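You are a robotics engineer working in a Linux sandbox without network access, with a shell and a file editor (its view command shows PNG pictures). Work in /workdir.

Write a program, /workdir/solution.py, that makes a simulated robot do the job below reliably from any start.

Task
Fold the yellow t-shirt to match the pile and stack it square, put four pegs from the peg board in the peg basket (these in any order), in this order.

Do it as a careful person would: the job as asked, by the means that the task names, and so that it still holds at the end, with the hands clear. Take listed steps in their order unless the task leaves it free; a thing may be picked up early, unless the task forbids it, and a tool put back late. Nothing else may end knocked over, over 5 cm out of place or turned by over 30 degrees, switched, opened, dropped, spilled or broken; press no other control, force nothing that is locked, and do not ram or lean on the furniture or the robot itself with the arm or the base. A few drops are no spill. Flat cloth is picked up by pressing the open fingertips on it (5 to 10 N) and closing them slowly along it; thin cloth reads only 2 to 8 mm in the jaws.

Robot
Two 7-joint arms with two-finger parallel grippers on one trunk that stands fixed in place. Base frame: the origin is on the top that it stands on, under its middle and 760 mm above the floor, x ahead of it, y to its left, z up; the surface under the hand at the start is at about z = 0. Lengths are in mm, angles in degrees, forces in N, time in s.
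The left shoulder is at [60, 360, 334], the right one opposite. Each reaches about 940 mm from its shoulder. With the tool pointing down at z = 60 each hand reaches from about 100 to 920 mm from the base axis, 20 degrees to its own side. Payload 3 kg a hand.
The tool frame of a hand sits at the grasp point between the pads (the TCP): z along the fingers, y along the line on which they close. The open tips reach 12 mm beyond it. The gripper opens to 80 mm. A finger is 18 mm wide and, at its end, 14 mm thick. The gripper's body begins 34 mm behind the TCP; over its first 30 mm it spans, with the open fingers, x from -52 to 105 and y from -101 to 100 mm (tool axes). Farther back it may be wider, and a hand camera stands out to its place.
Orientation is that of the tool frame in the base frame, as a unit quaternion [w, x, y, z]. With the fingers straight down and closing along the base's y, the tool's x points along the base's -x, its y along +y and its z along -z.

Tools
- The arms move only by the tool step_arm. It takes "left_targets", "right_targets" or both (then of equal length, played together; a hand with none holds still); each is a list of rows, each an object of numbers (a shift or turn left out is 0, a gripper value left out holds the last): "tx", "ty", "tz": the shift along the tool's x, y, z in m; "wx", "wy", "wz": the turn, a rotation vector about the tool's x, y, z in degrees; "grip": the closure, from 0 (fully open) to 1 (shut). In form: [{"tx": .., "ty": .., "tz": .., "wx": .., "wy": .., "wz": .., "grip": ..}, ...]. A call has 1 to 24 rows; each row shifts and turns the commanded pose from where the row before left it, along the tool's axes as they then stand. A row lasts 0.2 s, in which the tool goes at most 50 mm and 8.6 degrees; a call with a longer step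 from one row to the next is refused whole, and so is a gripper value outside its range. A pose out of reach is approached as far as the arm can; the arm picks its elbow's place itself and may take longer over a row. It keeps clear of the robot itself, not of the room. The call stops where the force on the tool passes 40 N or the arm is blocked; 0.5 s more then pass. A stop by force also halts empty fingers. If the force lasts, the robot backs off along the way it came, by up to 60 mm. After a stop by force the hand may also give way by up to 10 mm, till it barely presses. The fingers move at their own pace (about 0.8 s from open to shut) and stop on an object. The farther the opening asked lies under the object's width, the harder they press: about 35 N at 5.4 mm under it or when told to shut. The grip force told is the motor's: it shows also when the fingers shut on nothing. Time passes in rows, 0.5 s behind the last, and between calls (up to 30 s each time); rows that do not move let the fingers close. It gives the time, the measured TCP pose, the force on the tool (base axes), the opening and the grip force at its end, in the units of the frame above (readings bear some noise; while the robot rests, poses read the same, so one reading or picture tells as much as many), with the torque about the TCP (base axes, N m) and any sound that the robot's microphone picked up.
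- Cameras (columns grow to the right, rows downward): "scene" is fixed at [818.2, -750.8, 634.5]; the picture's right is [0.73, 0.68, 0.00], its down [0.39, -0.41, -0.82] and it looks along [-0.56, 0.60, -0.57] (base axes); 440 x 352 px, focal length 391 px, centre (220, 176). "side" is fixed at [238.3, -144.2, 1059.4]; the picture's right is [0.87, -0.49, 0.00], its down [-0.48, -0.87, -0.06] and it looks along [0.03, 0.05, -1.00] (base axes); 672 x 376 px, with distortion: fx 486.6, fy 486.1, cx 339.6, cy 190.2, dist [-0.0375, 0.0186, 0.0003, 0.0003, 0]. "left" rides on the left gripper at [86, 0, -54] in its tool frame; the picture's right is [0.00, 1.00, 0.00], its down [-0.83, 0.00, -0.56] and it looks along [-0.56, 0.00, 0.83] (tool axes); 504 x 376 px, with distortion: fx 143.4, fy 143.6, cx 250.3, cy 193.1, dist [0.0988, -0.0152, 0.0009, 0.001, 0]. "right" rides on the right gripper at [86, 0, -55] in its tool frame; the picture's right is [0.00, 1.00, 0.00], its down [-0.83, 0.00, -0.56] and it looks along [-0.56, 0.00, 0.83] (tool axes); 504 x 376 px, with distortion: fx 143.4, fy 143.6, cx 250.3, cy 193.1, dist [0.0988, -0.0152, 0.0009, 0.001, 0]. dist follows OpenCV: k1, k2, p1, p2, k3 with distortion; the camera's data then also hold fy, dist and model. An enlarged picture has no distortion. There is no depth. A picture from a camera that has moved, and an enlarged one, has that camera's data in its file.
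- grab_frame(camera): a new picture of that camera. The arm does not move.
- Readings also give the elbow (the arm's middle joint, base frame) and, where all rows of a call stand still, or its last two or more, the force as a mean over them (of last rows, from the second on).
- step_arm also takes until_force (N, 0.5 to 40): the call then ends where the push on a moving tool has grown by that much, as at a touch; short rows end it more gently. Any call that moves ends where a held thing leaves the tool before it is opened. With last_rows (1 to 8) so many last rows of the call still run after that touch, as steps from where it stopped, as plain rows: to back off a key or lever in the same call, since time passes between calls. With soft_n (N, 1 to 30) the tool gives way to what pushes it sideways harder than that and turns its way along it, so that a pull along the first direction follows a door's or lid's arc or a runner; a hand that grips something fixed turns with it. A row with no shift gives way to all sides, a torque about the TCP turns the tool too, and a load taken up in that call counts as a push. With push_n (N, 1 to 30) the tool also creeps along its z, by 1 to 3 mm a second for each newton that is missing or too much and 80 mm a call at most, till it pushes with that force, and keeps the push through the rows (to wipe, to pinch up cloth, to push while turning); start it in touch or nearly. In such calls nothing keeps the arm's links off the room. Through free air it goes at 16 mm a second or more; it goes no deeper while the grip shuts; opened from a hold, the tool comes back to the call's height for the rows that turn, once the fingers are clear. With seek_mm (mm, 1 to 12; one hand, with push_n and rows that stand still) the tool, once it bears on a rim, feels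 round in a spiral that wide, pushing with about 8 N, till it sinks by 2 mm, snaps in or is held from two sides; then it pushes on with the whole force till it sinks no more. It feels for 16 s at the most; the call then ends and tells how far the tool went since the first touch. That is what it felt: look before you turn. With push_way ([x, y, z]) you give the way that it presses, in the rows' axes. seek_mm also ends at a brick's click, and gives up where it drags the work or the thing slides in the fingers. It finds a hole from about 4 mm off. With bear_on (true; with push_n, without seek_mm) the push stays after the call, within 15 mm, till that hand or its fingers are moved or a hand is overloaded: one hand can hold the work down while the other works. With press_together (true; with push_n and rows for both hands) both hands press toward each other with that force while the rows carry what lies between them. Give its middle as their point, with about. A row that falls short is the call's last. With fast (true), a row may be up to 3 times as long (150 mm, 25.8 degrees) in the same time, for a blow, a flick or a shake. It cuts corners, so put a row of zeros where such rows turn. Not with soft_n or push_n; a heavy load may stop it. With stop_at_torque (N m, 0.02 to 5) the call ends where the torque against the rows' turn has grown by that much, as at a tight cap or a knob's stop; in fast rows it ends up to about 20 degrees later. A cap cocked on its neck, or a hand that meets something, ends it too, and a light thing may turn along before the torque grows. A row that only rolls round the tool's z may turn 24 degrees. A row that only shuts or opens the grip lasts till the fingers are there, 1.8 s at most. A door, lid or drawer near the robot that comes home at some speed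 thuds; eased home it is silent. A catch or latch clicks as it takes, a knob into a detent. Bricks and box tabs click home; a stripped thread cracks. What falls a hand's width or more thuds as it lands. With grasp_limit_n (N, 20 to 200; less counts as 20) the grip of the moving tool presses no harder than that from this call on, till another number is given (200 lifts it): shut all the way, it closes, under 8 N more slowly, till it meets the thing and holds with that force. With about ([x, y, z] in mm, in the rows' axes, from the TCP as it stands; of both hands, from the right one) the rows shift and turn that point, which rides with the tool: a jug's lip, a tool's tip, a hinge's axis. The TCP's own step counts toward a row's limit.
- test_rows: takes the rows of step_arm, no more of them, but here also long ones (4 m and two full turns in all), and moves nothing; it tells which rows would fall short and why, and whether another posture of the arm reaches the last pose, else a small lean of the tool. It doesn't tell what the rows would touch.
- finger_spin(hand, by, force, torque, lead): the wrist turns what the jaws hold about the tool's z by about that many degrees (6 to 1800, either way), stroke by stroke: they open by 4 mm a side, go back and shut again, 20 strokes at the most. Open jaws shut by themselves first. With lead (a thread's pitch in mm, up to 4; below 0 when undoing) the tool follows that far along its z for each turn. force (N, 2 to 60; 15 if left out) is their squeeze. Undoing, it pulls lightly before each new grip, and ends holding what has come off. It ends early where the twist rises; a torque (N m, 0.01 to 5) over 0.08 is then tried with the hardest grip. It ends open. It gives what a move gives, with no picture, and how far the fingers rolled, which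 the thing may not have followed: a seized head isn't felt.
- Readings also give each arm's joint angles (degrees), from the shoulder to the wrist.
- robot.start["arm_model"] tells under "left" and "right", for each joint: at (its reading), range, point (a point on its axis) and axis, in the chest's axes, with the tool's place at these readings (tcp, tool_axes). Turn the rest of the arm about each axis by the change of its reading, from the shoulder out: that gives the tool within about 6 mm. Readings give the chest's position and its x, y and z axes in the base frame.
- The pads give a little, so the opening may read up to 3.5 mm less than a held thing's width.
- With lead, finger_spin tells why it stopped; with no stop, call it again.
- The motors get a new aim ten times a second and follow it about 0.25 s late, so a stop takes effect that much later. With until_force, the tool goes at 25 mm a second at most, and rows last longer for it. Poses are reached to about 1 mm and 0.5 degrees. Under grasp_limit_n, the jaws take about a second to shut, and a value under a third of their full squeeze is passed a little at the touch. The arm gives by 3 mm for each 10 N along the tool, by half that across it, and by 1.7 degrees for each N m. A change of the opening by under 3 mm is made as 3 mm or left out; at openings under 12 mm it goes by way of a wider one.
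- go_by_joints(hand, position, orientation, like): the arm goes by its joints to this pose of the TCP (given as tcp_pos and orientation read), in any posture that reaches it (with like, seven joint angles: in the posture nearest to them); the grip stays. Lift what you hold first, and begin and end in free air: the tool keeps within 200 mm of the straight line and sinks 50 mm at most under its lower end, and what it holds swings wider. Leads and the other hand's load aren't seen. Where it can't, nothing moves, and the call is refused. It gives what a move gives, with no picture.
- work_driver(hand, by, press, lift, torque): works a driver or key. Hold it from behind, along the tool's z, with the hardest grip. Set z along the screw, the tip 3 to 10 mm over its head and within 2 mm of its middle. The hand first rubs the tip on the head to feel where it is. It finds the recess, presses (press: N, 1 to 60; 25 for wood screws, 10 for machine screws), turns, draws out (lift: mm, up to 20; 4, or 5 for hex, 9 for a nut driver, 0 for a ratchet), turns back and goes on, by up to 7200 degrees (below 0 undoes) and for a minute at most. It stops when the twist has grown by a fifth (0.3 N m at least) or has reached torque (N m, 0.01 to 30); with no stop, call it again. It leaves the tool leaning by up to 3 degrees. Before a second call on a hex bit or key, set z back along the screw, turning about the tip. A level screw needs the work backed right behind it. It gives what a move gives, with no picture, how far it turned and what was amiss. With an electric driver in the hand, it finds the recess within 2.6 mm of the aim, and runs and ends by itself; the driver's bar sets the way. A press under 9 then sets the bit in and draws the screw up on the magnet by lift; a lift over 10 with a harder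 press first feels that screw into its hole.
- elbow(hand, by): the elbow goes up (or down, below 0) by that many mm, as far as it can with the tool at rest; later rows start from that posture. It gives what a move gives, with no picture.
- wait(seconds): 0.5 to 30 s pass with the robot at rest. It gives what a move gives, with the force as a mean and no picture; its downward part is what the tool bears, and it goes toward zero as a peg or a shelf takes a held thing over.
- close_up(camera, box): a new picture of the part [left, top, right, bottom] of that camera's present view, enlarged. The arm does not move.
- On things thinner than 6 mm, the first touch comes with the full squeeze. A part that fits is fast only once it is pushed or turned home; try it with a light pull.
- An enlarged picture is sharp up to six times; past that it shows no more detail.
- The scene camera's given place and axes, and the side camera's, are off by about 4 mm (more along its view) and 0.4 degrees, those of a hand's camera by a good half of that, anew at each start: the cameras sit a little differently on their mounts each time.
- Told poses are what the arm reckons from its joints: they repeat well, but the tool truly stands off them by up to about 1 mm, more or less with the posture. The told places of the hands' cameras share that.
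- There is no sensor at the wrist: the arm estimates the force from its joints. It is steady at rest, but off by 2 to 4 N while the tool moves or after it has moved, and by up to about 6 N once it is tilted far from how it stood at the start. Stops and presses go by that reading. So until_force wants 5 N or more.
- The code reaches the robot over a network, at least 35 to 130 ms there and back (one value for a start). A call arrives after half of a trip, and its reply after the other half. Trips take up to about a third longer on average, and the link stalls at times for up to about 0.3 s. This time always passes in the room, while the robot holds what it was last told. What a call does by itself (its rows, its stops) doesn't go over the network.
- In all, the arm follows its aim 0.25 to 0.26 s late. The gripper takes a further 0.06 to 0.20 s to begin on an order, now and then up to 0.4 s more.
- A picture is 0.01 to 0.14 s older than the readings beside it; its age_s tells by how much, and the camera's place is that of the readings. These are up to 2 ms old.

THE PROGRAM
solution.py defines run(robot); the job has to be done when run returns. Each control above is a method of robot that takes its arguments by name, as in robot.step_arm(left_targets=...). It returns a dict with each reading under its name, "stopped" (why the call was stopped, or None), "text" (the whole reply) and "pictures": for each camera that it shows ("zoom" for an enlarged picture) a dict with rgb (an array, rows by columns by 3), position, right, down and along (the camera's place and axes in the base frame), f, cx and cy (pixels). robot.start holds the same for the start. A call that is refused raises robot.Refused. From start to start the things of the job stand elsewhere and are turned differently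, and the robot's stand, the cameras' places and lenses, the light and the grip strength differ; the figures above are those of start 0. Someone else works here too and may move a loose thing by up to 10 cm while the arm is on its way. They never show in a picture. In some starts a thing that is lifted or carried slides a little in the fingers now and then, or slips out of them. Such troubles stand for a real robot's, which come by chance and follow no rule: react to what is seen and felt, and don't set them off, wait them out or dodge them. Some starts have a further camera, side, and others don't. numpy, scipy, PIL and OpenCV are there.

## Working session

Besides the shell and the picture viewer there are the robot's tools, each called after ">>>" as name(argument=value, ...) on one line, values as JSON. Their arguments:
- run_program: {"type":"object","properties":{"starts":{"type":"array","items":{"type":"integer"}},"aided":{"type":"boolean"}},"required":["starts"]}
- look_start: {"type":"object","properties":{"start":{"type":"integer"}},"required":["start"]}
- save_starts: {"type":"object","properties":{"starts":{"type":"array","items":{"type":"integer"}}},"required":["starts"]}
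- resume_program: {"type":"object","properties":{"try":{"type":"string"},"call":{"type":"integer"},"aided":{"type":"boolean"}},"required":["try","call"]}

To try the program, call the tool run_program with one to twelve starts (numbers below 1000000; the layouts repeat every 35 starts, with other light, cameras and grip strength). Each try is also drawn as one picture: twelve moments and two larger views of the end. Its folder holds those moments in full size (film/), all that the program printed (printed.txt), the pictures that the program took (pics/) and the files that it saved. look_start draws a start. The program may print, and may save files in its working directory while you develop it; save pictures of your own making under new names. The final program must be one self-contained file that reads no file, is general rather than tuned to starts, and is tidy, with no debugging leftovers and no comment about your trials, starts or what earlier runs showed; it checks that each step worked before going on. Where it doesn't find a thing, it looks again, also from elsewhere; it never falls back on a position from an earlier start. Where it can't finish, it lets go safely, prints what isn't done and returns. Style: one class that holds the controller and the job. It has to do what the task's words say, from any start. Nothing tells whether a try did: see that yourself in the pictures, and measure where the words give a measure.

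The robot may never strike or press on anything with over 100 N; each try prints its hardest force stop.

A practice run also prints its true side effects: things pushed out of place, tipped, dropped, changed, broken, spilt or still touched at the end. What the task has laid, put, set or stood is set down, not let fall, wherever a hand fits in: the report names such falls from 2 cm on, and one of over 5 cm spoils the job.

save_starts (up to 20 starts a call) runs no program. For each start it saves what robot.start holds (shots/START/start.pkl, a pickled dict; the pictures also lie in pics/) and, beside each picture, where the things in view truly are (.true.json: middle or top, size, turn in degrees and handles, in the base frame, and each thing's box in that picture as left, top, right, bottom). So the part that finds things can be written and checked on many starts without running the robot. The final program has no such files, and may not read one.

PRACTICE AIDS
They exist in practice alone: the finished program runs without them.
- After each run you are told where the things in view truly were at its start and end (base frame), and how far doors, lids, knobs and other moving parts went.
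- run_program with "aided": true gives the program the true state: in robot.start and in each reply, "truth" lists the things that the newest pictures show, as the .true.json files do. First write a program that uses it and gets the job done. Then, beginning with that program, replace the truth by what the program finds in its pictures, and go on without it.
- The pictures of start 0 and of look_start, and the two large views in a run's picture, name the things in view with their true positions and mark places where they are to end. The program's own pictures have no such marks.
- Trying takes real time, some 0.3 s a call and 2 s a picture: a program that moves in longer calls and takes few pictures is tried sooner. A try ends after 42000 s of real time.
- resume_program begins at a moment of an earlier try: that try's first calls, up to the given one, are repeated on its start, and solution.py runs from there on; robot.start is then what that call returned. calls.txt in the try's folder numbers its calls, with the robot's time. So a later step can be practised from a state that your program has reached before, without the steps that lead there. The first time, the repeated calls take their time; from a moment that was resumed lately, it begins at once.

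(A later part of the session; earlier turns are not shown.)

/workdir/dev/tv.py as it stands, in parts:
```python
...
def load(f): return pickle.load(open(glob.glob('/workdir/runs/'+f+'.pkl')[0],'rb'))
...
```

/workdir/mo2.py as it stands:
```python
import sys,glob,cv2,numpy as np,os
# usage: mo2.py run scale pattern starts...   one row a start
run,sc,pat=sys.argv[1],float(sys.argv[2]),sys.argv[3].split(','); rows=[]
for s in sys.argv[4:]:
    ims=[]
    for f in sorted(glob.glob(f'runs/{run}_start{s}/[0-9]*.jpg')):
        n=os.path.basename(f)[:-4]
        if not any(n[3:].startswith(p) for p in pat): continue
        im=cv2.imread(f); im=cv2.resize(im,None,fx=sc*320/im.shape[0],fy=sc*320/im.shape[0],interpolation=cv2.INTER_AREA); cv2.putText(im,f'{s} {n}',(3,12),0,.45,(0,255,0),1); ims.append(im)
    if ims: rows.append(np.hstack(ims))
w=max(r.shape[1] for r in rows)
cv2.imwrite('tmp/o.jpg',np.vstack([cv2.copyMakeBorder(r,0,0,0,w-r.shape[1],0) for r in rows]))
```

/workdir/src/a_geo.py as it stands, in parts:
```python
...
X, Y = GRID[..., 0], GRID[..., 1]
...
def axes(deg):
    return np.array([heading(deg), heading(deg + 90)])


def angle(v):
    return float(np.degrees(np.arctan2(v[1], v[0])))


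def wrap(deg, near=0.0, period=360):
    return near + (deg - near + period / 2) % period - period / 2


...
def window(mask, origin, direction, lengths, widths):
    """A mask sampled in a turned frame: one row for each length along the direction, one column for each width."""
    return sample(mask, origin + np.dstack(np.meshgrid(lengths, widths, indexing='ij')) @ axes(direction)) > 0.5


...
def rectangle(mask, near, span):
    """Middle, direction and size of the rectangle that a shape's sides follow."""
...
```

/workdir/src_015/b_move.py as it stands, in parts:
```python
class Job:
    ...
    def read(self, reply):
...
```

View /workdir/tmp/o.jpg

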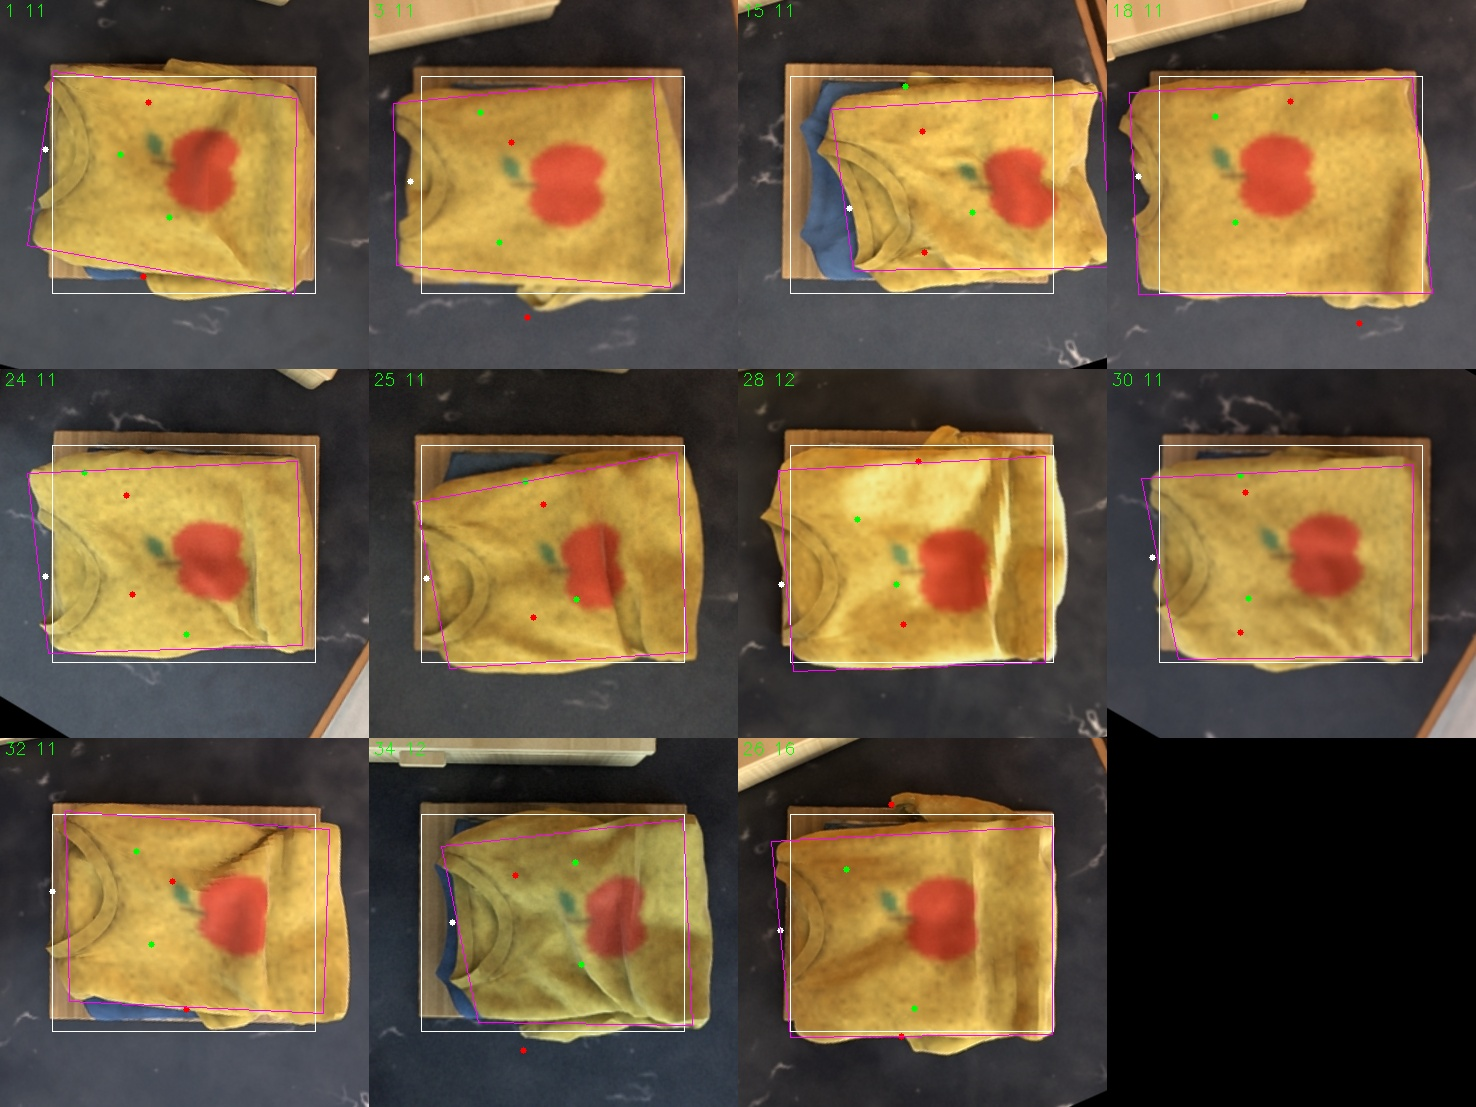

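```bash
cd /workdir; cat > tmp/t19.py <<'E'
import sys,glob,pickle,numpy as np,re
exec(open('/workdir/src/a_geo.py').read())
run=sys.argv[1]
for s in sys.argv[2:]:
    print('==',s)
    for f in sorted(glob.glob(f'runs/{run}_start{s}/*.pkl')):
        n=f.split('_')[-1][:-4]
        if n not in ('strip','packet','hang','over','stack'): continue
        d=pickle.load(open(f,'rb')); T={t['name'][:11]:t for t in d['truth']}; y=T.get('yellow t-sh')
        if not y: continue
        if n in('strip','packet'):
            m=np.unpackbits(d['mask'])[:X.size].reshape(X.shape)>0; c,w,size=rectangle(m,0,20); z=0
            W=np.arange(-130,131,2.); r=window(m,c,w,np.array([25-size[0]/2,0,size[0]/2-45]),W); ex=' edges '+str([(int(W[k].min()),int(W[k].max())) for k in r])
        elif n=='stack': b=T['folded blue']; c,w,z,ex=np.array(b['centre'][:2]),wrap(b['yaw']-90,0,180),0,''
        else: L,R=d['pose']['left'][0],d['pose']['right'][0]; c,w,z,ex=(L+R)[:2]/2,angle(L-R)-90,L[2],''
        F=lambda p:'%4d%5d%5d'%(*((np.array(p[:2])-c)@axes(w).T),p[2]-z)
        print(n.ljust(6),' |'.join(F(p) for p in y['own_corners']+[y['neck']]),ex)
E
python3 tmp/t19.py 016 1 3 18 24 28 30 32 34 26; python3 mo2.py 016 0.75 hang,over 1 3 18 26; cp tmp/o.jpg tmp/o1.jpg;  python3 mo2.py 016 0.75 hang,over 15 28 30 34; python3 -c "
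import cv2,numpy as np
a,b=cv2.imread('tmp/o1.jpg'),cv2.imread('tmp/o.jpg'); h=max(len(a),len(b)); p=lambda x:cv2.copyMakeBorder(x,0,h-len(x),0,0,0)
cv2.imwrite('tmp/o.jpg',np.hstack([p(a),p(b)]))"
```

```text
== 1
strip  -207  -36   13 |-197   22   20 | 136   19   28 |  89  -34   34 | 212    3    2  edges [(-92, 86), (-90, 90), (-90, 88)]
packet   79  -40   12 |  81   15   16 |  45   17   11 | -10  -33   30 | 113    7    2  edges [(-92, 88), (-88, 90), (-90, 88)]
hang      7  -66 -172 |  14   55 -176 |   4   26 -169 |  14  -33 -111 | -19   30 -236 
over      2  -66 -174 |  12   58 -178 |   5   27 -170 |  14  -32 -115 | -19   30 -237 
stack   -34  -79   60 | -30   71   56 | -55   26   60 | -12  -28   62 |-120   31   35 
== 3
strip  -212  -36   11 |-195   17   16 | 130   76   16 |  83  -29   11 | 216   -5    3  edges [(-86, 88), (-90, 92), (-88, 86)]
packet   84  -41   17 |  73   17    6 |  32   78   14 | -14  -25    9 | 118   -2    3  edges [(-92, 94), (-90, 90), (-88, 86)]
hang     21  -86 -184 |  21   28 -174 |  13   79 -172 |  12  -53 -160 |  -9    8 -247 
over      7  -91 -183 |  16   29 -175 |   6   78 -174 |   6  -59 -164 | -11    7 -243 
stack   -22 -115    3 | -35   36   56 | -63   63   53 | -46  -49   53 |-123    3   40 
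== 18
strip  -206  -47   18 |-199   31   25 | 154   85   24 |  91  -41   18 | 210    5    4  edges [(-98, 88), (-98, 102), (-100, 98)]
packet   34  -56   36 |  39   46   44 |  68   81   22 |   8  -40   14 | 128    6    4  edges [(-104, 100), (-98, 98), (-96, 100)]
hang     25 -113 -120 |  27   67 -167 |  28   63 -208 |  43  -21 -185 | -10   15 -261 
over     24 -112 -123 |  23   73 -168 |  28   54 -209 |  42  -18 -189 |  -8   19 -263 
stack    59 -120    2 |   0   73   61 | -65   59   53 | -48  -32   53 |-132    7   25 
== 24
strip  -205  -34   21 |-195   41   23 | 163   43   19 |  92  -66   12 | 215    2    3  edges [(-84, 86), (-88, 88), (-84, 80)]
packet   74  -29    6 |  78   35   30 |  62   45   18 |  -4  -64   12 | 115    7    3  edges [(-88, 86), (-86, 86), (-78, 86)]
hang     29  -40 -176 |  29   43 -175 |  16   40 -200 |  10  -70 -103 |   3  -12 -243 
over      0  -35 -176 |  11   38 -179 |  -6   61 -197 | -15  -67 -108 | -25   -5 -237 
stack   -44  -35   61 | -49   50   60 | -86   70   55 |   2  -70   73 |-120  -19   36 
== 28
strip  -203  -24   15 |-204   20   15 | 139    1   22 | 111  -35   31 | 214  -16    5  edges [(-92, 88), (-90, 94), (-92, 88)]
packet   70  -29   21 |  51   60   22 |  51    6   21 |  20  -35   17 | 119  -14    5  edges [(-96, 92), (-86, 92), (-92, 88)]
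hang     24  -62 -168 |  23   53 -156 |  22   15 -190 |  30  -31 -166 | -12  -22 -246 
over     27  -62 -166 |  24   55 -156 |  27   21 -191 |  33  -30 -165 |  -8  -22 -245 
stack   -15  -61   53 |  -3   80   59 | -56   30   53 | -22  -26   53 |-122  -26   38 
== 30
strip  -213  -29   14 |-199   11   18 | 142   87   23 | 118  -30   31 | 210    5    2  edges [(-88, 86), (-88, 90), (-88, 86)]
packet   96  -34    7 |  85   19   22 |  34   84   23 |  18  -34   17 | 107    6    2  edges [(-90, 88), (-86, 84), (-84, 86)]
hang     21  -67 -187 |  20   41 -185 |  16   82 -170 |  20  -40 -154 | -14    2 -233 
over      9  -70 -192 |  13   55 -188 |   9   84 -174 |  15  -36 -167 | -22    9 -232 
stack   -43  -68   61 | -39   53   54 | -43   68   56 | -37  -38   53 |-120   -3   50 
== 32
strip  -216  -35   11 |-202   11   17 | 160   37   16 | 121  -21   33 | 207    6    2  edges [(-94, 86), (-88, 88), (-82, 84)]
packet   66  -43   12 |  57   23   32 |  63   37   17 |  36  -20   25 | 115   10    2  edges [(-92, 88), (-88, 88), (-78, 86)]
hang     20  -70 -150 |  32   29 -150 |  19   43 -171 |  25  -14 -171 |  10   19 -237 
over     15  -72 -152 |  29   32 -152 |  14   44 -172 |  21  -14 -173 |   3   19 -239 
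stack     2  -74   57 | -10   35   53 | -41   62   55 | -27  -18   52 |-114   27   48 
== 34
strip  -215  -53   19 |-199   20   17 | 106   44   17 | 101  -51   36 | 208   -2    4  edges [(-92, 98), (-92, 94), (-88, 84)]
packet  103  -54    8 |  91   30    5 |  -1   46   16 |   8  -45   17 | 102    6    4  edges [(-94, 94), (-96, 92), (-92, 96)]
hang     24  -94 -179 |  18   42 -179 |   3   45  -95 |  23  -38 -112 |   2    0 -208 
over     21  -95 -178 |  13   42 -179 |   0   46  -94 |  21  -37 -116 |  -4   -1 -206 
stack   -25 -110   39 | -32   41   57 |  19   52   73 |  24  -36   56 | -87    0   53 
== 26
strip  -213  -57   12 |-188   32   13 | 139   38   22 |  64  -64   22 | 211    7    2  edges [(-102, 90), (-92, 98), (-100, 92)]
packet   72  -58   18 |  68   52   35 |  45   44   14 | -28  -65   20 | 116   13    2  edges [(-98, 96), (-94, 96), (-100, 96)]
hang     20  -87 -167 |  31   68 -173 |   8   34 -185 |  12  -73 -103 | -21    0 -246 
over     17  -86 -171 |  21   69 -174 |   0   32 -187 |   6  -74 -106 | -24    2 -246 
stack   -17  -98   56 | -26  103   60 | -65   46   54 |  -6  -74   62 |-122   -6   30 
```

View /workdir/tmp/o.jpg

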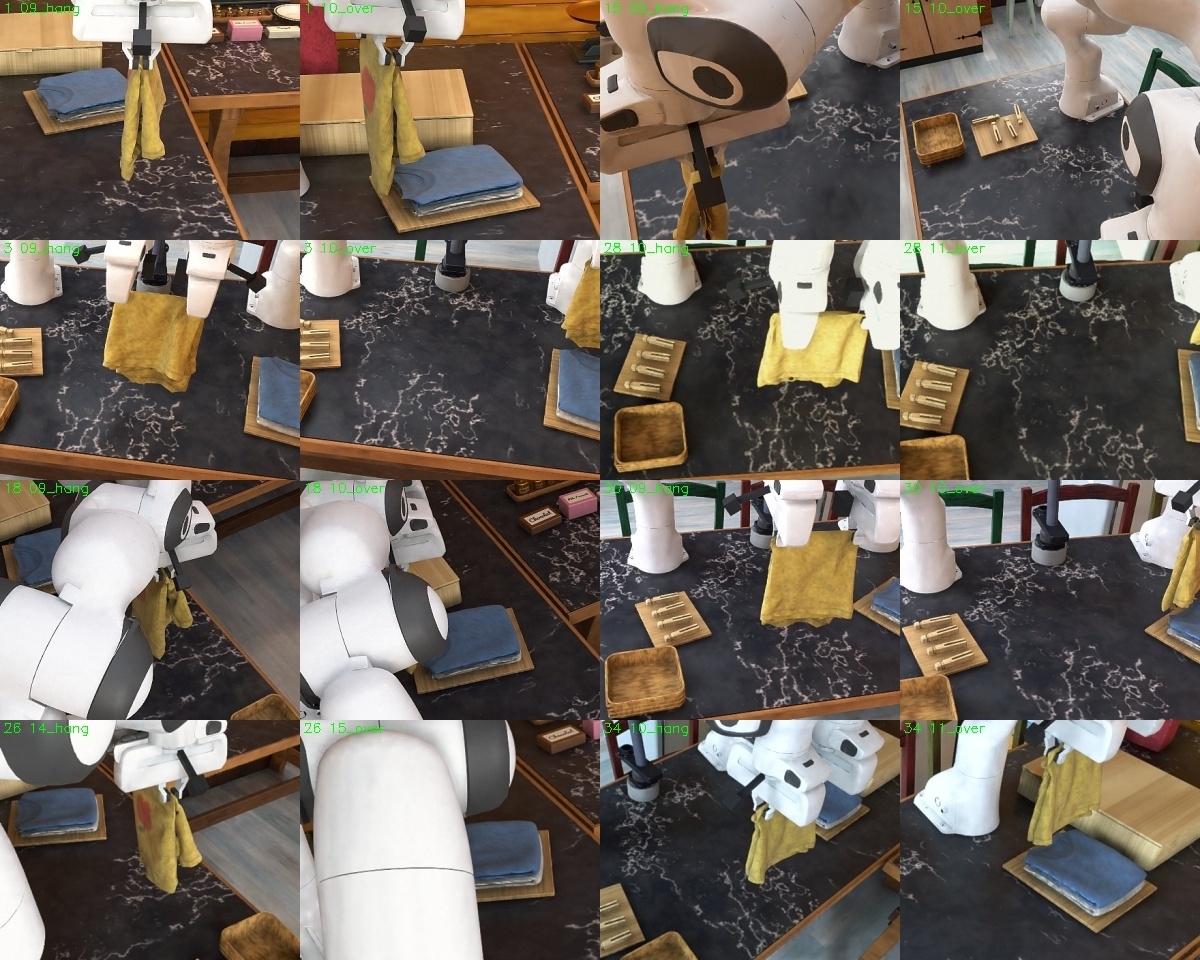

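```bash
cd /workdir; python3 tmp/t19.py 016 15 25; grep -A8 "keep .*_over" runs/016_start15/log.txt | cut -c1-200; for s in 1 15 32; do grep -E "take_back" runs/016_start$s/log.txt | cut -c1-160; done; grep -A40 "look red.*'hem': " runs/016_start9/log.txt | grep -A30 "_flip" | sed '/END/q' | cut -c1-230 | head -30; grep -E "look red|TROUBLE" runs/016_start9/log.txt | cut -c1-200;  python3 mo2.py 016 0.62 spread,hem,flip 9 26; for s in 1 3 15 18 24 25 28 30 32 34 9 26; do echo -n "$s:"; grep -E "^\[" runs/016_start$s/log.txt | tail -1 | cut -c1-13; done | tr '\n' ' '
```

```text
== 15
strip  -212  -40   16 |-196   20   17 | 154   87   13 | 102  -34   23 | 210  -10    3  edges [(-92, 90), (-90, 92), (-88, 88)]
packet   83  -35    7 |  73   30   33 |  53   85   13 |   7  -34   14 | 108  -10    3  edges [(-92, 90), (-88, 90), (-88, 90)]
hang     21  -59 -161 |  29   44 -150 |  18   86 -146 |  15  -38 -111 |   1  -20 -203 
over     20  -61 -159 |  29   44 -151 |  18   84 -147 |  15  -38 -113 |   2  -23 -203 
stack     2  -58   55 |   0   46   54 | -14   85   54 |  43  -24   59 | -62  -20   53 
== 25
strip  -206  -34   15 |-200   24   17 | 135   78   20 |  94  -29    9 | 216    3    2  edges [(-94, 92), (-94, 98), (-92, 88)]
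packet   86  -34   20 |  53   32   42 |  40   74   19 |  -1  -30    9 | 120    1    2  edges [(-96, 94), (-90, 96), (-90, 84)]
hang     23  -47 -167 |  29   41 -164 |  10   63 -156 |   1  -37  -97 |  -9  -19 -231 
over     16  -48 -170 |  26   43 -166 |  10   65 -160 |  -2  -37 -100 |  -7  -16 -233 
stack   -16  -55   56 |  -8   43   54 | -23   62   54 |  20  -39   79 |-109  -21   53 
    keep 10_over [[318.0, 304.0, 130.0], [356.0, 403.0, 138.0], [358.0, 445.0, 142.0], [319.0, 328.0, 176.0]] [311.0, 346.0, 86.0] 0.09 311.0
[2058|152.6] lay_on_pile 13 L 526 377 85 (-1 1 -1) F -2 0 4 w7.0 g21 j56/74 R 483 244 86 (1 -0 -2) F 1 -1 2 w8.7 g21 j51/8
[2099|153.7] lay_on_pile 1 L 526 378 84 (-0 -0 0) F -0 1 3 w34.0 g0 j56/74 R 482 242 84 (0 1 2) F 2 -1 1 w33.6 g0 j51/8
[2147|156.1] lay_on_pile 5 L 484 389 282 (0 1 0) F 0 1 1 w34.0 g0 j56/111 R 445 256 281 (-2 -1 1) F 1 -1 -1 w33.8 g0 j35/10
[2156|159.6] clear 8 L 405 324 480 (0 1 0) F 1 -1 -1 w40.0 g0 j48/145 R 402 -400 341 (-2 0 -1) F 2 -0 -1 w39.8 g0 j-39/-20
[2165|164.9] clear joints left L 405 325 480 (0 -0 0) F 2 -1 -1 w40.0 g0 j-36/0
    keep 11_stack [[411.0, 275.0, 55.0], [440.0, 376.0, 54.0], [437.0, 418.0, 54.0], [461.0, 296.0, 59.0]] [360.0, 331.0, 53.0] 0.28 93.0
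    stack [41.3, 0.6] 8.0 [213.7, 172.4] edges 59.5 out 14.9 red 2664.0 [42.9, -12.3]
    TRUE {'centre': [490.0, 319.0, 62.0], 'corners': [[347.0, 278.0, 57.0], [562.0, 215.0, 57.0], [599.0, 363.0, 56.0], [370.0, 418.0, 59.0]], 'top_z': 93.0, 'own_corners': [[411.0, 275.0, 55.0], [440
[2147|156.2] take_back 3 L 442 313 114 (-0 1 -0) F 0 -1 -1 w29.5 g0 j0/-70
[2195|159.3] take_back {'push_n': 5} 11 L 443 313 94 (-0 0 20) F 0 -1 -1 w0.0 g24 j8/-57
    TROUBLE the cloth has slipped main>take_back>check_hold
[2179|171.2] take_back 3 L 474 319 113 (-1 1 1) F -0 1 2 w30.1 g0 j4/-11
[2195|174.8] take_back {'push_n': 5} 11 L 474 319 106 (0 -0 7) F 1 -0 3 w0.0 g17 j5/-10
    TROUBLE the cloth has slipped main>take_back>check_hold
[2208|164.3] take_back 3 L 437 376 114 (-0 0 0) F 0 -1 1 w29.6 g0 j-2/-63
[2304|171.8] take_back {'push_n': 5} 11 L 436 376 90 (1 0 24) F -1 -1 2 w2.3 g25 j7/-53
    keep 05_flip [[165.0, -102.0, 6.0], [155.0, 203.0, 2.0], [472.0, 298.0, 9.0], [490.0, -163.0, 7.0]] [570.0, 78.0, 2.0] 0.94 22.0
[1564| 89.4] pinch 11 L 469 279 139 (-2 3 1) F -1 1 -0 w30.3 g0 j0/-6 R 170 200 139 (0 1 1) F -1 1 1 w30.3 g0 j21/24
[1566| 90.4] pinch 2 L 467 282 72 (-1 0 0) F -0 1 1 w30.3 g0 j11/-5 R 170 201 108 (1 1 -36) F -0 0 1 w30.3 g0 j25/22
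    TROUBLE an arm fell short of its goal fold_side>pinch>go>play
[1567| 91.2] fold_side 1 L 467 282 72 (0 -0 -0) F -0 2 1 w30.3 g0 j11/-5 R 170 200 108 (-0 0 -0) F -0 0 1 w30.3 g0 j25/22
[1573| 94.5] clear 13 L 339 30 561 (1 -1 -1) F -1 2 -1 w40.2 g0 j-13/22 R 401 -399 341 (-1 -1 -1) F 0 0 1 w40.5 g0 j-37/3
    keep 06_flip [[165.0, -102.0, 6.0], [155.0, 203.0, 2.0], [472.0, 298.0, 9.0], [490.0, -163.0, 7.0]] [570.0, 78.0, 2.0] 0.94 22.0
[1579| 97.8] pinch 11 L 465 280 139 (0 -0 1) F -0 -1 -0 w30.3 g0 j0/-4 R 170 200 136 (2 1 4) F 0 -0 0 w30.3 g0 j28/44
[1581| 98.8] pinch 2 L 465 279 73 (-0 1 -1) F -2 1 -2 w30.3 g0 j11/-3 R 171 200 105 (1 1 -33) F -0 1 1 w30.3 g0 j31/40
    TROUBLE an arm fell short of its goal fold_side>pinch>go>play
[1583| 99.6] fold_side 1 L 465 279 72 (0 0 0) F -2 1 -1 w30.3 g0 j11/-3 R 171 201 105 (0 -0 0) F -0 1 1 w30.3 g0 j31/40
[1588|103.2] clear 13 L 340 32 561 (0 -2 -1) F -1 1 -2 w40.2 g0 j-13/22 R 400 -402 336 (0 2 4) F -1 2 0 w40.5 g0 j-40/23
    keep 07_flip [[165.0, -102.0, 6.0], [155.0, 203.0, 2.0], [472.0, 298.0, 9.0], [490.0, -163.0, 7.0]] [570.0, 78.0, 2.0] 0.94 22.0
[1596|106.5] pinch 11 L 466 279 140 (1 -0 0) F -1 -0 -1 w30.3 g0 j0/-4 R 170 201 137 (2 1 3) F -1 0 2 w30.3 g0 j-31/129
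[1605|111.1] pinch joints right R 172 201 140 (0 0 0) F -0 0 1 w30.3 g0 j19/0
[1607|112.3] pinch 2 L 468 278 72 (-0 0 -0) F -1 3 1 w30.3 g0 j11/-3 R 172 202 102 (0 -0 -30) F -2 0 -0 w30.3 g0 j24/0
    TROUBLE an arm fell short of its goal fold_side>pinch>go>play
[1608|113.1] fold_side 1 L 467 278 71 (0 0 1) F -2 2 0 w30.3 g0 j11/-3 R 172 202 102 (-0 0 -0) F -2 0 -0 w30.3 g0 j24/0
[1614|116.3] clear 13 L 340 31 561 (-0 -1 -1) F -0 1 -1 w40.2 g0 j-13/24 R 402 -401 339 (-2 1 1) F -0 2 -0 w40.5 g0 j-38/-17
    keep 08_flip [[165.0, -102.0, 6.0], [155.0, 203.0, 2.0], [472.0, 298.0, 9.0], [490.0, -163.0, 7.0]] [570.0, 78.0, 2.0] 0.94 22.0
[1620|119.4] pinch 11 L 476 273 140 (0 -1 -0) F -1 0 0 w30.3 g0 j0/-1 R 166 201 138 (4 0 2) F -1 1 0 w30.3 g0 j20/17
[1623|120.2] pinch 2 L 476 272 106 (0 0 -34) F -1 -0 0 w30.3 g0 j6/-1 R 168 201 108 (2 0 -36) F -1 0 1 w30.3 g0 j24/14
    TROUBLE an arm fell short of its goal fold_side>pinch>go>play
[1624|121.0] fold_side 1 L 476 272 106 (0 -0 0) F -1 -0 0 w30.3 g0 j6/-1 R 169 201 108 (-0 0 0) F -1 1 1 w30.3 g0 j24/14
[1629|124.2] clear 13 L 342 31 562 (-2 -1 -2) F -2 3 0 w40.2 g0 j-13/25 R 402 -400 341 (-2 -0 -1) F -1 0 -1 w40.5 g0 j-37/-4
    TROUBLE a side does not stay folded in fold_shirt>fold_side
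[1632|125.7] recover 1 L 342 30 560 (0 1 1) F -2 1 -1 w36.3 g0 j-13/25 R 402 -400 340 (0 -0 0) F -1 0 -0 w36.3 g0 j-37/-4
    END
    look red 0.0 leaf 0.0 hem None
    TROUBLE stopped in row 17 (right hand): the held thing left the tool; the commanded pose is now the measured one open_out>shake>spread>stretch>go>play
    look red 0.0 leaf 0.0 hem None
    look red 0.0 leaf 0.0 hem [[340.0, -136.0], [306.0, 140.0], 7.0, None]
    look red 0.0 leaf 0.0 hem [[164.0, -106.0], [152.0, 206.0], 2.2, {'hem': [149.6, 59.4], 'way': 1.26, 'length': 423.1, 'width': 306.0, 'skew': 0, 'misfit': 4.0}]
    TROUBLE an arm fell short of its goal fold_side>pinch>go>play
    TROUBLE an arm fell short of its goal fold_side>pinch>go>play
    TROUBLE an arm fell short of its goal fold_side>pinch>go>play
    TROUBLE an arm fell short of its goal fold_side>pinch>go>play
    TROUBLE a side does not stay folded in fold_shirt>fold_side
1:[2202|161.2]  3:[2825|344.6]  15:[2198|177.2]  18:[2711|344.8]  24:[2039|158.4]  25:[2768|384.7]  28:[2878|345.0]  30:[2046|170.4]  32:[2454|186.6]  34:[2456|179.2]  9:[2129|320.8]  26:[3718|301.6]  
```

View /workdir/tmp/o.jpg

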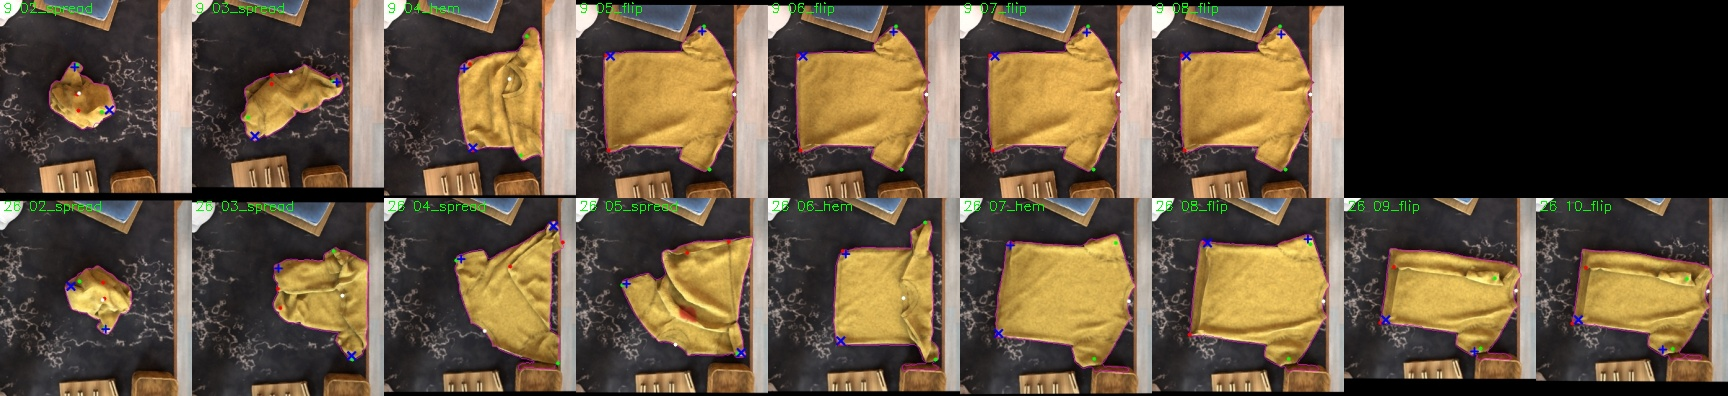

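```bash
cd /workdir; ls; cat src/a_geo.py
```

```text
build.py
dev
mo.py
mo2.py
mont.py
pics
runs
shots
solution.py
src
src_013
src_014
src_015
start0
tmp
"""Folds the yellow t-shirt and stacks it on its pile, then puts the four pegs in their basket.

The shirt is shaken out and laid face down with its collar away from the robot. Its sides are folded in and its hem
is folded up. The packet is lifted by that fold and laid on the pile, which turns it over, so the collar is on top.
Everything is found in pictures of the hand cameras, redrawn as plans of the table. Units are mm and degrees.
"""
import contextlib
import itertools

import cv2
import numpy as np
from numpy.linalg import norm
from scipy import ndimage as ndi
from scipy.spatial.transform import Rotation

HANDS = ('left', 'right')
SIDE = {'left': 1.0, 'right': -1.0}
OTHER = {'left': 'right', 'right': 'left'}
SHOULDER = {'left': np.array([60.0, 360.0]), 'right': np.array([60.0, -360.0])}
SHOULDER_HEIGHT = 334
WRIST_SPAN = (222, 690)
BODY = np.array([(x, y, -34) for x in (-40, 0, 40) for y in (-100, -50, 0, 50, 100)]
                + [(x, y, -38) for x in (75, 105) for y in (-25, 25)], float)

CELL = 2.0
ORIGIN = np.array([-40.0, -600.0])
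GRID = np.dstack(np.meshgrid(ORIGIN[0] + CELL * np.arange(400), ORIGIN[1] + CELL * np.arange(600)))
X, Y = GRID[..., 0], GRID[..., 1]

SHIRT = np.array([(0, 155), (130, 155), (237, 181), (275, 210), (310, 236), (350, 185)], float)
FOLD = 92
PACKET = 240
PILE_TOP = 52
PILE_SIZE = np.array([224.0, 184.0])
BASKET_HALF = np.array([75.0, 65.0])
RIM = 50


def unit(v):
    return np.asarray(v, float) / max(norm(v), 1e-9)


def heading(deg):
    return np.array([np.cos(np.radians(deg)), np.sin(np.radians(deg))])


def axes(deg):
    return np.array([heading(deg), heading(deg + 90)])


def angle(v):
    return float(np.degrees(np.arctan2(v[1], v[0])))


def wrap(deg, near=0.0, period=360):
    return near + (deg - near + period / 2) % period - period / 2


def at(xy, z):
    return np.array([xy[0], xy[1], z], float)


def box(middle, half_x, half_y):
    return [at(np.add(middle, (x, y)), 0) for x in (-half_x, half_x) for y in (-half_y, half_y)]


def attitude(yaw, lean):
    """Tool axes for fingers that point down, turned by yaw and leaning toward the level vector lean."""
    turn = Rotation.from_rotvec([lean[1], -lean[0], 0], degrees=True) * Rotation.from_euler('z', yaw, degrees=True)
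    return turn.as_matrix() @ np.diag([-1.0, 1.0, -1.0])


def strain(hand, pos, lean):
    """By how much a pose puts the wrist too near to its shoulder or too far from it."""
    fingers = attitude(0, lean)[:, 2]
    flange = np.asarray(pos, float) - at(SHOULDER[hand], SHOULDER_HEIGHT) - 207 * fingers
    level = at(flange, 0)
    span = norm(flange - 88 * unit(level - fingers * (level @ fingers)))
    return max(WRIST_SPAN[0] - span, span - WRIST_SPAN[1], 0)


def reachable(hand, pos, lean=(0, 0), way=None):
    """The lean nearest to the given one, changed along way, with which the arm reaches pos."""
    way = unit(pos[:2] - SHOULDER[hand]) if way is None else way
    leans = [np.asarray(lean, float) + k * way for k in sorted(range(-40, 41), key=abs)]
    easy = next((tried for tried in leans if strain(hand, pos, tried) == 0), None)
    return min(leans, key=lambda tried: strain(hand, pos, tried)) if easy is None else easy


def project(pic, points):
    d = np.asarray(points, float) - pic['position']
    depth = d @ pic['along']
    depth = np.where(depth > 1.0, depth, np.nan)
    x, y = d @ pic['right'] / depth, d @ pic['down'] / depth
    if pic.get('dist') is not None:
        k1, k2, _, _, k3 = pic['dist']
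        r = np.minimum(x * x + y * y, 4.5)
        x, y = np.array([x, y]) * (1 + r * (k1 + r * (k2 + r * k3)))
    return np.stack([pic['cx'] + pic['f'] * x, pic['cy'] + pic.get('fy', pic['f']) * y], -1)


def flatten(pic, z, grid=GRID):
    """A picture redrawn as a plan of the level z, and which of the plan's cells it shows."""
    uv = project(pic, np.dstack([grid, np.full(grid.shape[:2], float(z))]))
    u, v = np.moveaxis(np.nan_to_num(uv, nan=-9.0).astype(np.float32) - 0.5, 2, 0)
    height, width = pic['rgb'].shape[:2]
    seen = (u >= 0) & (u <= width - 1) & (v >= 0) & (v <= height - 1)
    return cv2.remap(pic['rgb'], u.copy(), v.copy(), cv2.INTER_LINEAR).astype(np.float32), seen


def tones(image, seen):
    """The warm cells (wood and the shirt), the blue ones, and of the warm ones the yellow and the red."""
    bright = image.max(2)
    table = np.median(image[seen & (bright <= np.percentile(bright[seen], 25))], 0) + 8
    balanced, level = image / (table / table.mean()) ** 0.7, table.mean() - 8
    r, g, b = np.moveaxis(cv2.GaussianBlur(balanced, (0, 0), 0.6), 2, 0)
    warm = seen & (r - b > 0.36 * r) & (r - b > 0.3 * level + 8)
    blue = seen & (b - r > 0.22 * b) & (b > 1.3 * level + 10)
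    tint = np.log(cv2.GaussianBlur(balanced, (0, 0), 1.0) + 4) @ (-1.4, 2.4, -1)
    return warm & (r - b > 0.45 * level + 8), blue, warm & (tint > 0.28), warm & (tint < -0.4)


def disc(mm):
    n = 2 * int(round(mm / CELL)) + 1
    return cv2.getStructuringElement(cv2.MORPH_ELLIPSE, (n, n))


def grow(mask, *steps):
    for mm in steps:
        mask = (cv2.dilate if mm > 0 else cv2.erode)(mask.astype(np.uint8), disc(abs(mm))) > 0
    return mask


def area(mask):
    return float(mask.sum()) * CELL ** 2


def parts(mask, least):
    """The connected parts of a mask that have at least that area, the largest first."""
    labels, n = ndi.label(mask)
    sizes = np.bincount(labels.ravel(), minlength=n + 1)[1:] * CELL ** 2
    return [ndi.binary_fill_holes(labels == i + 1) for i in np.argsort(-sizes) if sizes[i] >= least]


def sample(plan, points):
    cells = (np.asarray(points, float) - ORIGIN) / CELL
    values = ndi.map_coordinates(plan.astype(np.float32), cells.reshape(-1, 2).T[::-1], order=1)
    return values.reshape(cells.shape[:-1])


def window(mask, origin, direction, lengths, widths):
    """A mask sampled in a turned frame: one row for each length along the direction, one column for each width."""
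    return sample(mask, origin + np.dstack(np.meshgrid(lengths, widths, indexing='ij')) @ axes(direction)) > 0.5


def outline(mask):
    rings = cv2.findContours(mask.astype(np.uint8), cv2.RETR_EXTERNAL, cv2.CHAIN_APPROX_NONE)[0]
    return max(rings, key=len)[:, 0] * CELL + ORIGIN


def inward(mask, tip, depth):
    points = GRID[mask]
    return tip + depth * unit(points[norm(points - tip, axis=1) < 42].mean(0) - tip)


def corners(mask, bluntest=0.43, radius=30):
    """Convex corners of a shape, each with the share of a disc round it that the shape fills."""
    ring, kernel = outline(mask), disc(radius).astype(np.float32)
    filled = sample(cv2.filter2D(mask.astype(np.float32), -1, kernel / kernel.sum()), ring)
    found = []
    for i in np.argsort(filled):
        if filled[i] < bluntest and filled[i] <= filled[norm(ring - ring[i], axis=1) < radius].min():
            if all(norm(ring[i] - tip) > radius for tip, _ in found):
                found.append((ring[i], filled[i]))
    return found


def rectangle(mask, near, span):
    """Middle, direction and size of the rectangle that a shape's sides follow."""
    points, ring, fits = GRID[mask], outline(mask), []
    for direction in near + np.arange(-span, span + 0.1, 0.5):
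        low, high = np.percentile(points @ axes(direction).T, [5, 95], axis=0)
        middle, half = (low + high) / 2, (high - low) / 1.8
        miss = np.minimum(abs((abs(ring @ axes(direction).T - middle) - half).max(1)), 10).mean()
        fits.append((miss, middle @ axes(direction), direction, 2 * half))
    return min(fits, key=lambda fit: fit[0])[1:]


def find_cloth(yellow, red):
    """The largest yellow thing, with its red print, or None."""
    found = parts(grow(yellow | grow(red, -2, 8, -6), 4, -4, -4, 6), 8000)
    return next((part for part in found if area(part & yellow) > 0.5 * area(part)), None)


def straight_ends(mask):
    """Pairs of corners that could end the hem: how unlike it they are, the corners, the way into the shirt."""
    for (p, sharp_p), (q, sharp_q) in itertools.combinations(corners(mask, 0.46), 2):
        half, middle, way = norm(p - q) / 2, (p + q) / 2, angle(p - q) + 90
        if not 108 < half < 168:
            continue
        way += 180 * ((GRID[mask].mean(0) - middle) @ heading(way) < 0)
        inside = window(mask, middle, way, np.arange(14, 130, 8), np.linspace(14 - half, half - 14, 20)).mean()
        before = window(mask, middle, way, np.arange(-60, -22, 6), np.linspace(-half, half, 20)).mean()
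        beside = max(window(mask, middle, way, np.arange(0, 130, 8), side * np.arange(175, 215, 5)).mean()
                     for side in (-1, 1))
        unlike = 1 - inside + before + beside + max(sharp_p + sharp_q - 0.6, 0) + abs(2 * half - 295) / 500
        yield unlike, p, q, way


def pattern(mask, hem, way):
    """A spread shirt's hem middle, axis and size, and how badly its far end fits a collar between shoulders."""
    lengths, widths = np.arange(-40, 480, CELL), np.arange(-260, 261, CELL)
    trunk = np.arange(30, 201, CELL)
    for _ in range(2):
        rows = window(mask, hem, way, trunk, widths)
        low, high = widths[rows.argmax(1)], widths[::-1][rows[:, ::-1].argmax(1)]
        slope, shift = np.polyfit(trunk, (low + high) / 2, 1)
        hem, way = hem + shift * heading(way + 90), way + np.degrees(np.arctan(slope))
    shape = window(mask, hem, way, lengths, widths)
    near, far = lengths[shape.argmax(0)], lengths[::-1][shape[::-1].argmax(0)] * shape.any(0)
    fits = []
    for shift, tilt in itertools.product(range(-50, 51, 2), np.arange(-0.15, 0.16, 0.05)):
        span = abs(widths - shift) < 100
        u = widths[span] - shift
        rest = far[span] - tilt * u - np.interp(abs(u), [0, 25, 46, 60, 100], [0, 1, 9, -3, -17])
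        fits.append((np.minimum(abs(rest - np.median(rest)), 15).mean() + 3 * abs(tilt), np.median(rest), shift))
    misfit, length, shift = min(fits)
    hem, neck = hem + np.median(near[abs(widths) < 110]) * heading(way), hem + (length, shift) @ axes(way)
    return dict(hem=hem, way=angle(neck - hem), length=norm(neck - hem), width=np.median(high - low), skew=shift,
                misfit=misfit)


def patch(middle, radius, step):
    ticks = np.arange(-radius, radius + step / 2, step)
    return np.dstack(np.meshgrid(middle[0] + ticks, middle[1] + ticks))


def find_basket(pic, near, radius, directions, edge):
    """Middle and long direction of the basket's rim, or None."""
    grid, eye = patch(near, radius + 100, CELL), pic['position']
    image, seen = flatten(pic, RIM, grid)
    on_table = eye[0] + (grid[..., 0] - eye[0]) * eye[2] / (eye[2] - RIM) < edge - 7
    woven = np.where(seen & on_table, tones(image, seen)[0] * 2.0 - 1, 0).astype(np.float32)
    fits = []
    for direction in directions:
        out = norm(np.maximum(abs(patch((0, 0), 110, CELL) @ axes(direction).T) - (BASKET_HALF - 20), 0), axis=2) - 20
        zones = (0.5, out < 0), (1, abs(out + 4) < 4), (-1, abs(out - 4) < 4)
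        kernel = sum(weight * zone / zone.sum() for weight, zone in zones).astype(np.float32)
        score = cv2.filter2D(woven, -1, kernel, borderType=cv2.BORDER_CONSTANT)
        score[norm(grid - near, axis=2) > radius] = 0
        cell = np.unravel_index(score.argmax(), score.shape)
        fits.append((score[cell], grid[cell], direction))
    score, middle, direction = max(fits, key=lambda fit: fit[0])
    return (middle, direction) if score > 1.2 else None


def finger_room(spot, yaw, gap, pegs):
    """How far the open fingers at a spot stay from the pegs."""
    tips = spot + [(x, side * (gap / 2 + y)) for x in (-9, 0, 9) for y in (0, 7, 14) for side in (-1, 1)] @ axes(yaw)
    return min(((abs((tips - middle) @ axes(way).T) - (44, 8)).max(1).min() for _, middle, way in pegs), default=99)


def find_pegs(pic, grid, free, directions):
    """Pale, slotted bars of a peg's size on the free cells of a plan: (score, middle, direction), the clearest first."""
    step = grid[0, 1, 0] - grid[0, 0, 0]
    image, seen = flatten(pic, 24, grid)
    if not (seen & free).any():
        return []
    warm, _, yellow, _ = tones(image, seen)
    free = free & seen & ~grow(yellow, -8, 12)
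    red, green, blue = np.moveaxis(np.log(image + 4), 2, 0)
    table = seen & (red <= np.percentile(red[seen], 20))
    chroma = green - blue - min(np.median((green - blue)[table]), 0.1)
    wood = free & (warm | (chroma > 0.2) & (red > np.median(red[table]) + 0.5))
    if wood.sum() * step ** 2 < 400:
        return []
    tint = np.clip(chroma / np.median(chroma[wood]) * 5 - 1.2, 0, 1) * free
    ground = np.median(blue[wood] if wood.sum() * step ** 2 > 7000 else blue[seen & free])
    pale = cv2.morphologyEx(np.clip(blue - ground, 0, 0.55) * tint, cv2.MORPH_CLOSE, disc(4 * CELL / step))
    lit = np.clip(red - np.median(red[wood]) + 0.6, 0, 0.7) * tint

    def mean(plan, length, width):
        inside = np.minimum(frame - (length[0], width[0]), (length[1], width[1]) - frame)
        kernel = np.clip(inside / step + 0.5, 0, 1).prod(2).astype(np.float32)
        return cv2.filter2D(plan.astype(np.float32), -1, kernel / kernel.sum(), borderType=cv2.BORDER_CONSTANT)

    def slot(end):
        lengths = [np.sort(end * np.array(part)) for part in ((-4, 14), (14, 32), (-22, -8))]
        *dark, body = (mean(lit, length, (-1.5, 1.5)) for length in lengths)
        prongs = [mean(lit, length, side) - middle for length, middle in zip(lengths, dark) for side in ((-7, -3), (3, 7))]
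        return np.clip(np.min([body - dark[0], *prongs], 0), 0, None)

    scores = []
    for direction in directions:
        frame = patch((0, 0), 60, step) @ axes(direction).T
        steps = [mean(pale, third, (-7, 7)) - np.maximum(mean(pale, third, (-18, -11)), mean(pale, third, (11, 18)))
                 for third in ((-42, -14), (-14, 14), (14, 42))]
        steps += [mean(pale, end, (-7, 7)) - mean(pale, past, (-7, 7))
                  for end, past in (((30, 42), (47, 56)), ((-42, -30), (-56, -47)))]
        scores.append(0.6 * np.mean(steps, 0) + 0.4 * np.min(steps, 0) + np.maximum(slot(1), slot(-1)))
    best, turn, found = np.max(scores, 0), np.argmax(scores, 0), []
    while best.max() > 0.2:
        cell = np.unravel_index(best.argmax(), best.shape)
        found.append((best[cell], grid[cell], directions[turn[cell]]))
        best[(abs((grid - grid[cell]) @ axes(found[-1][2]).T) < (60, 20)).all(2)] = 0
    return found
```

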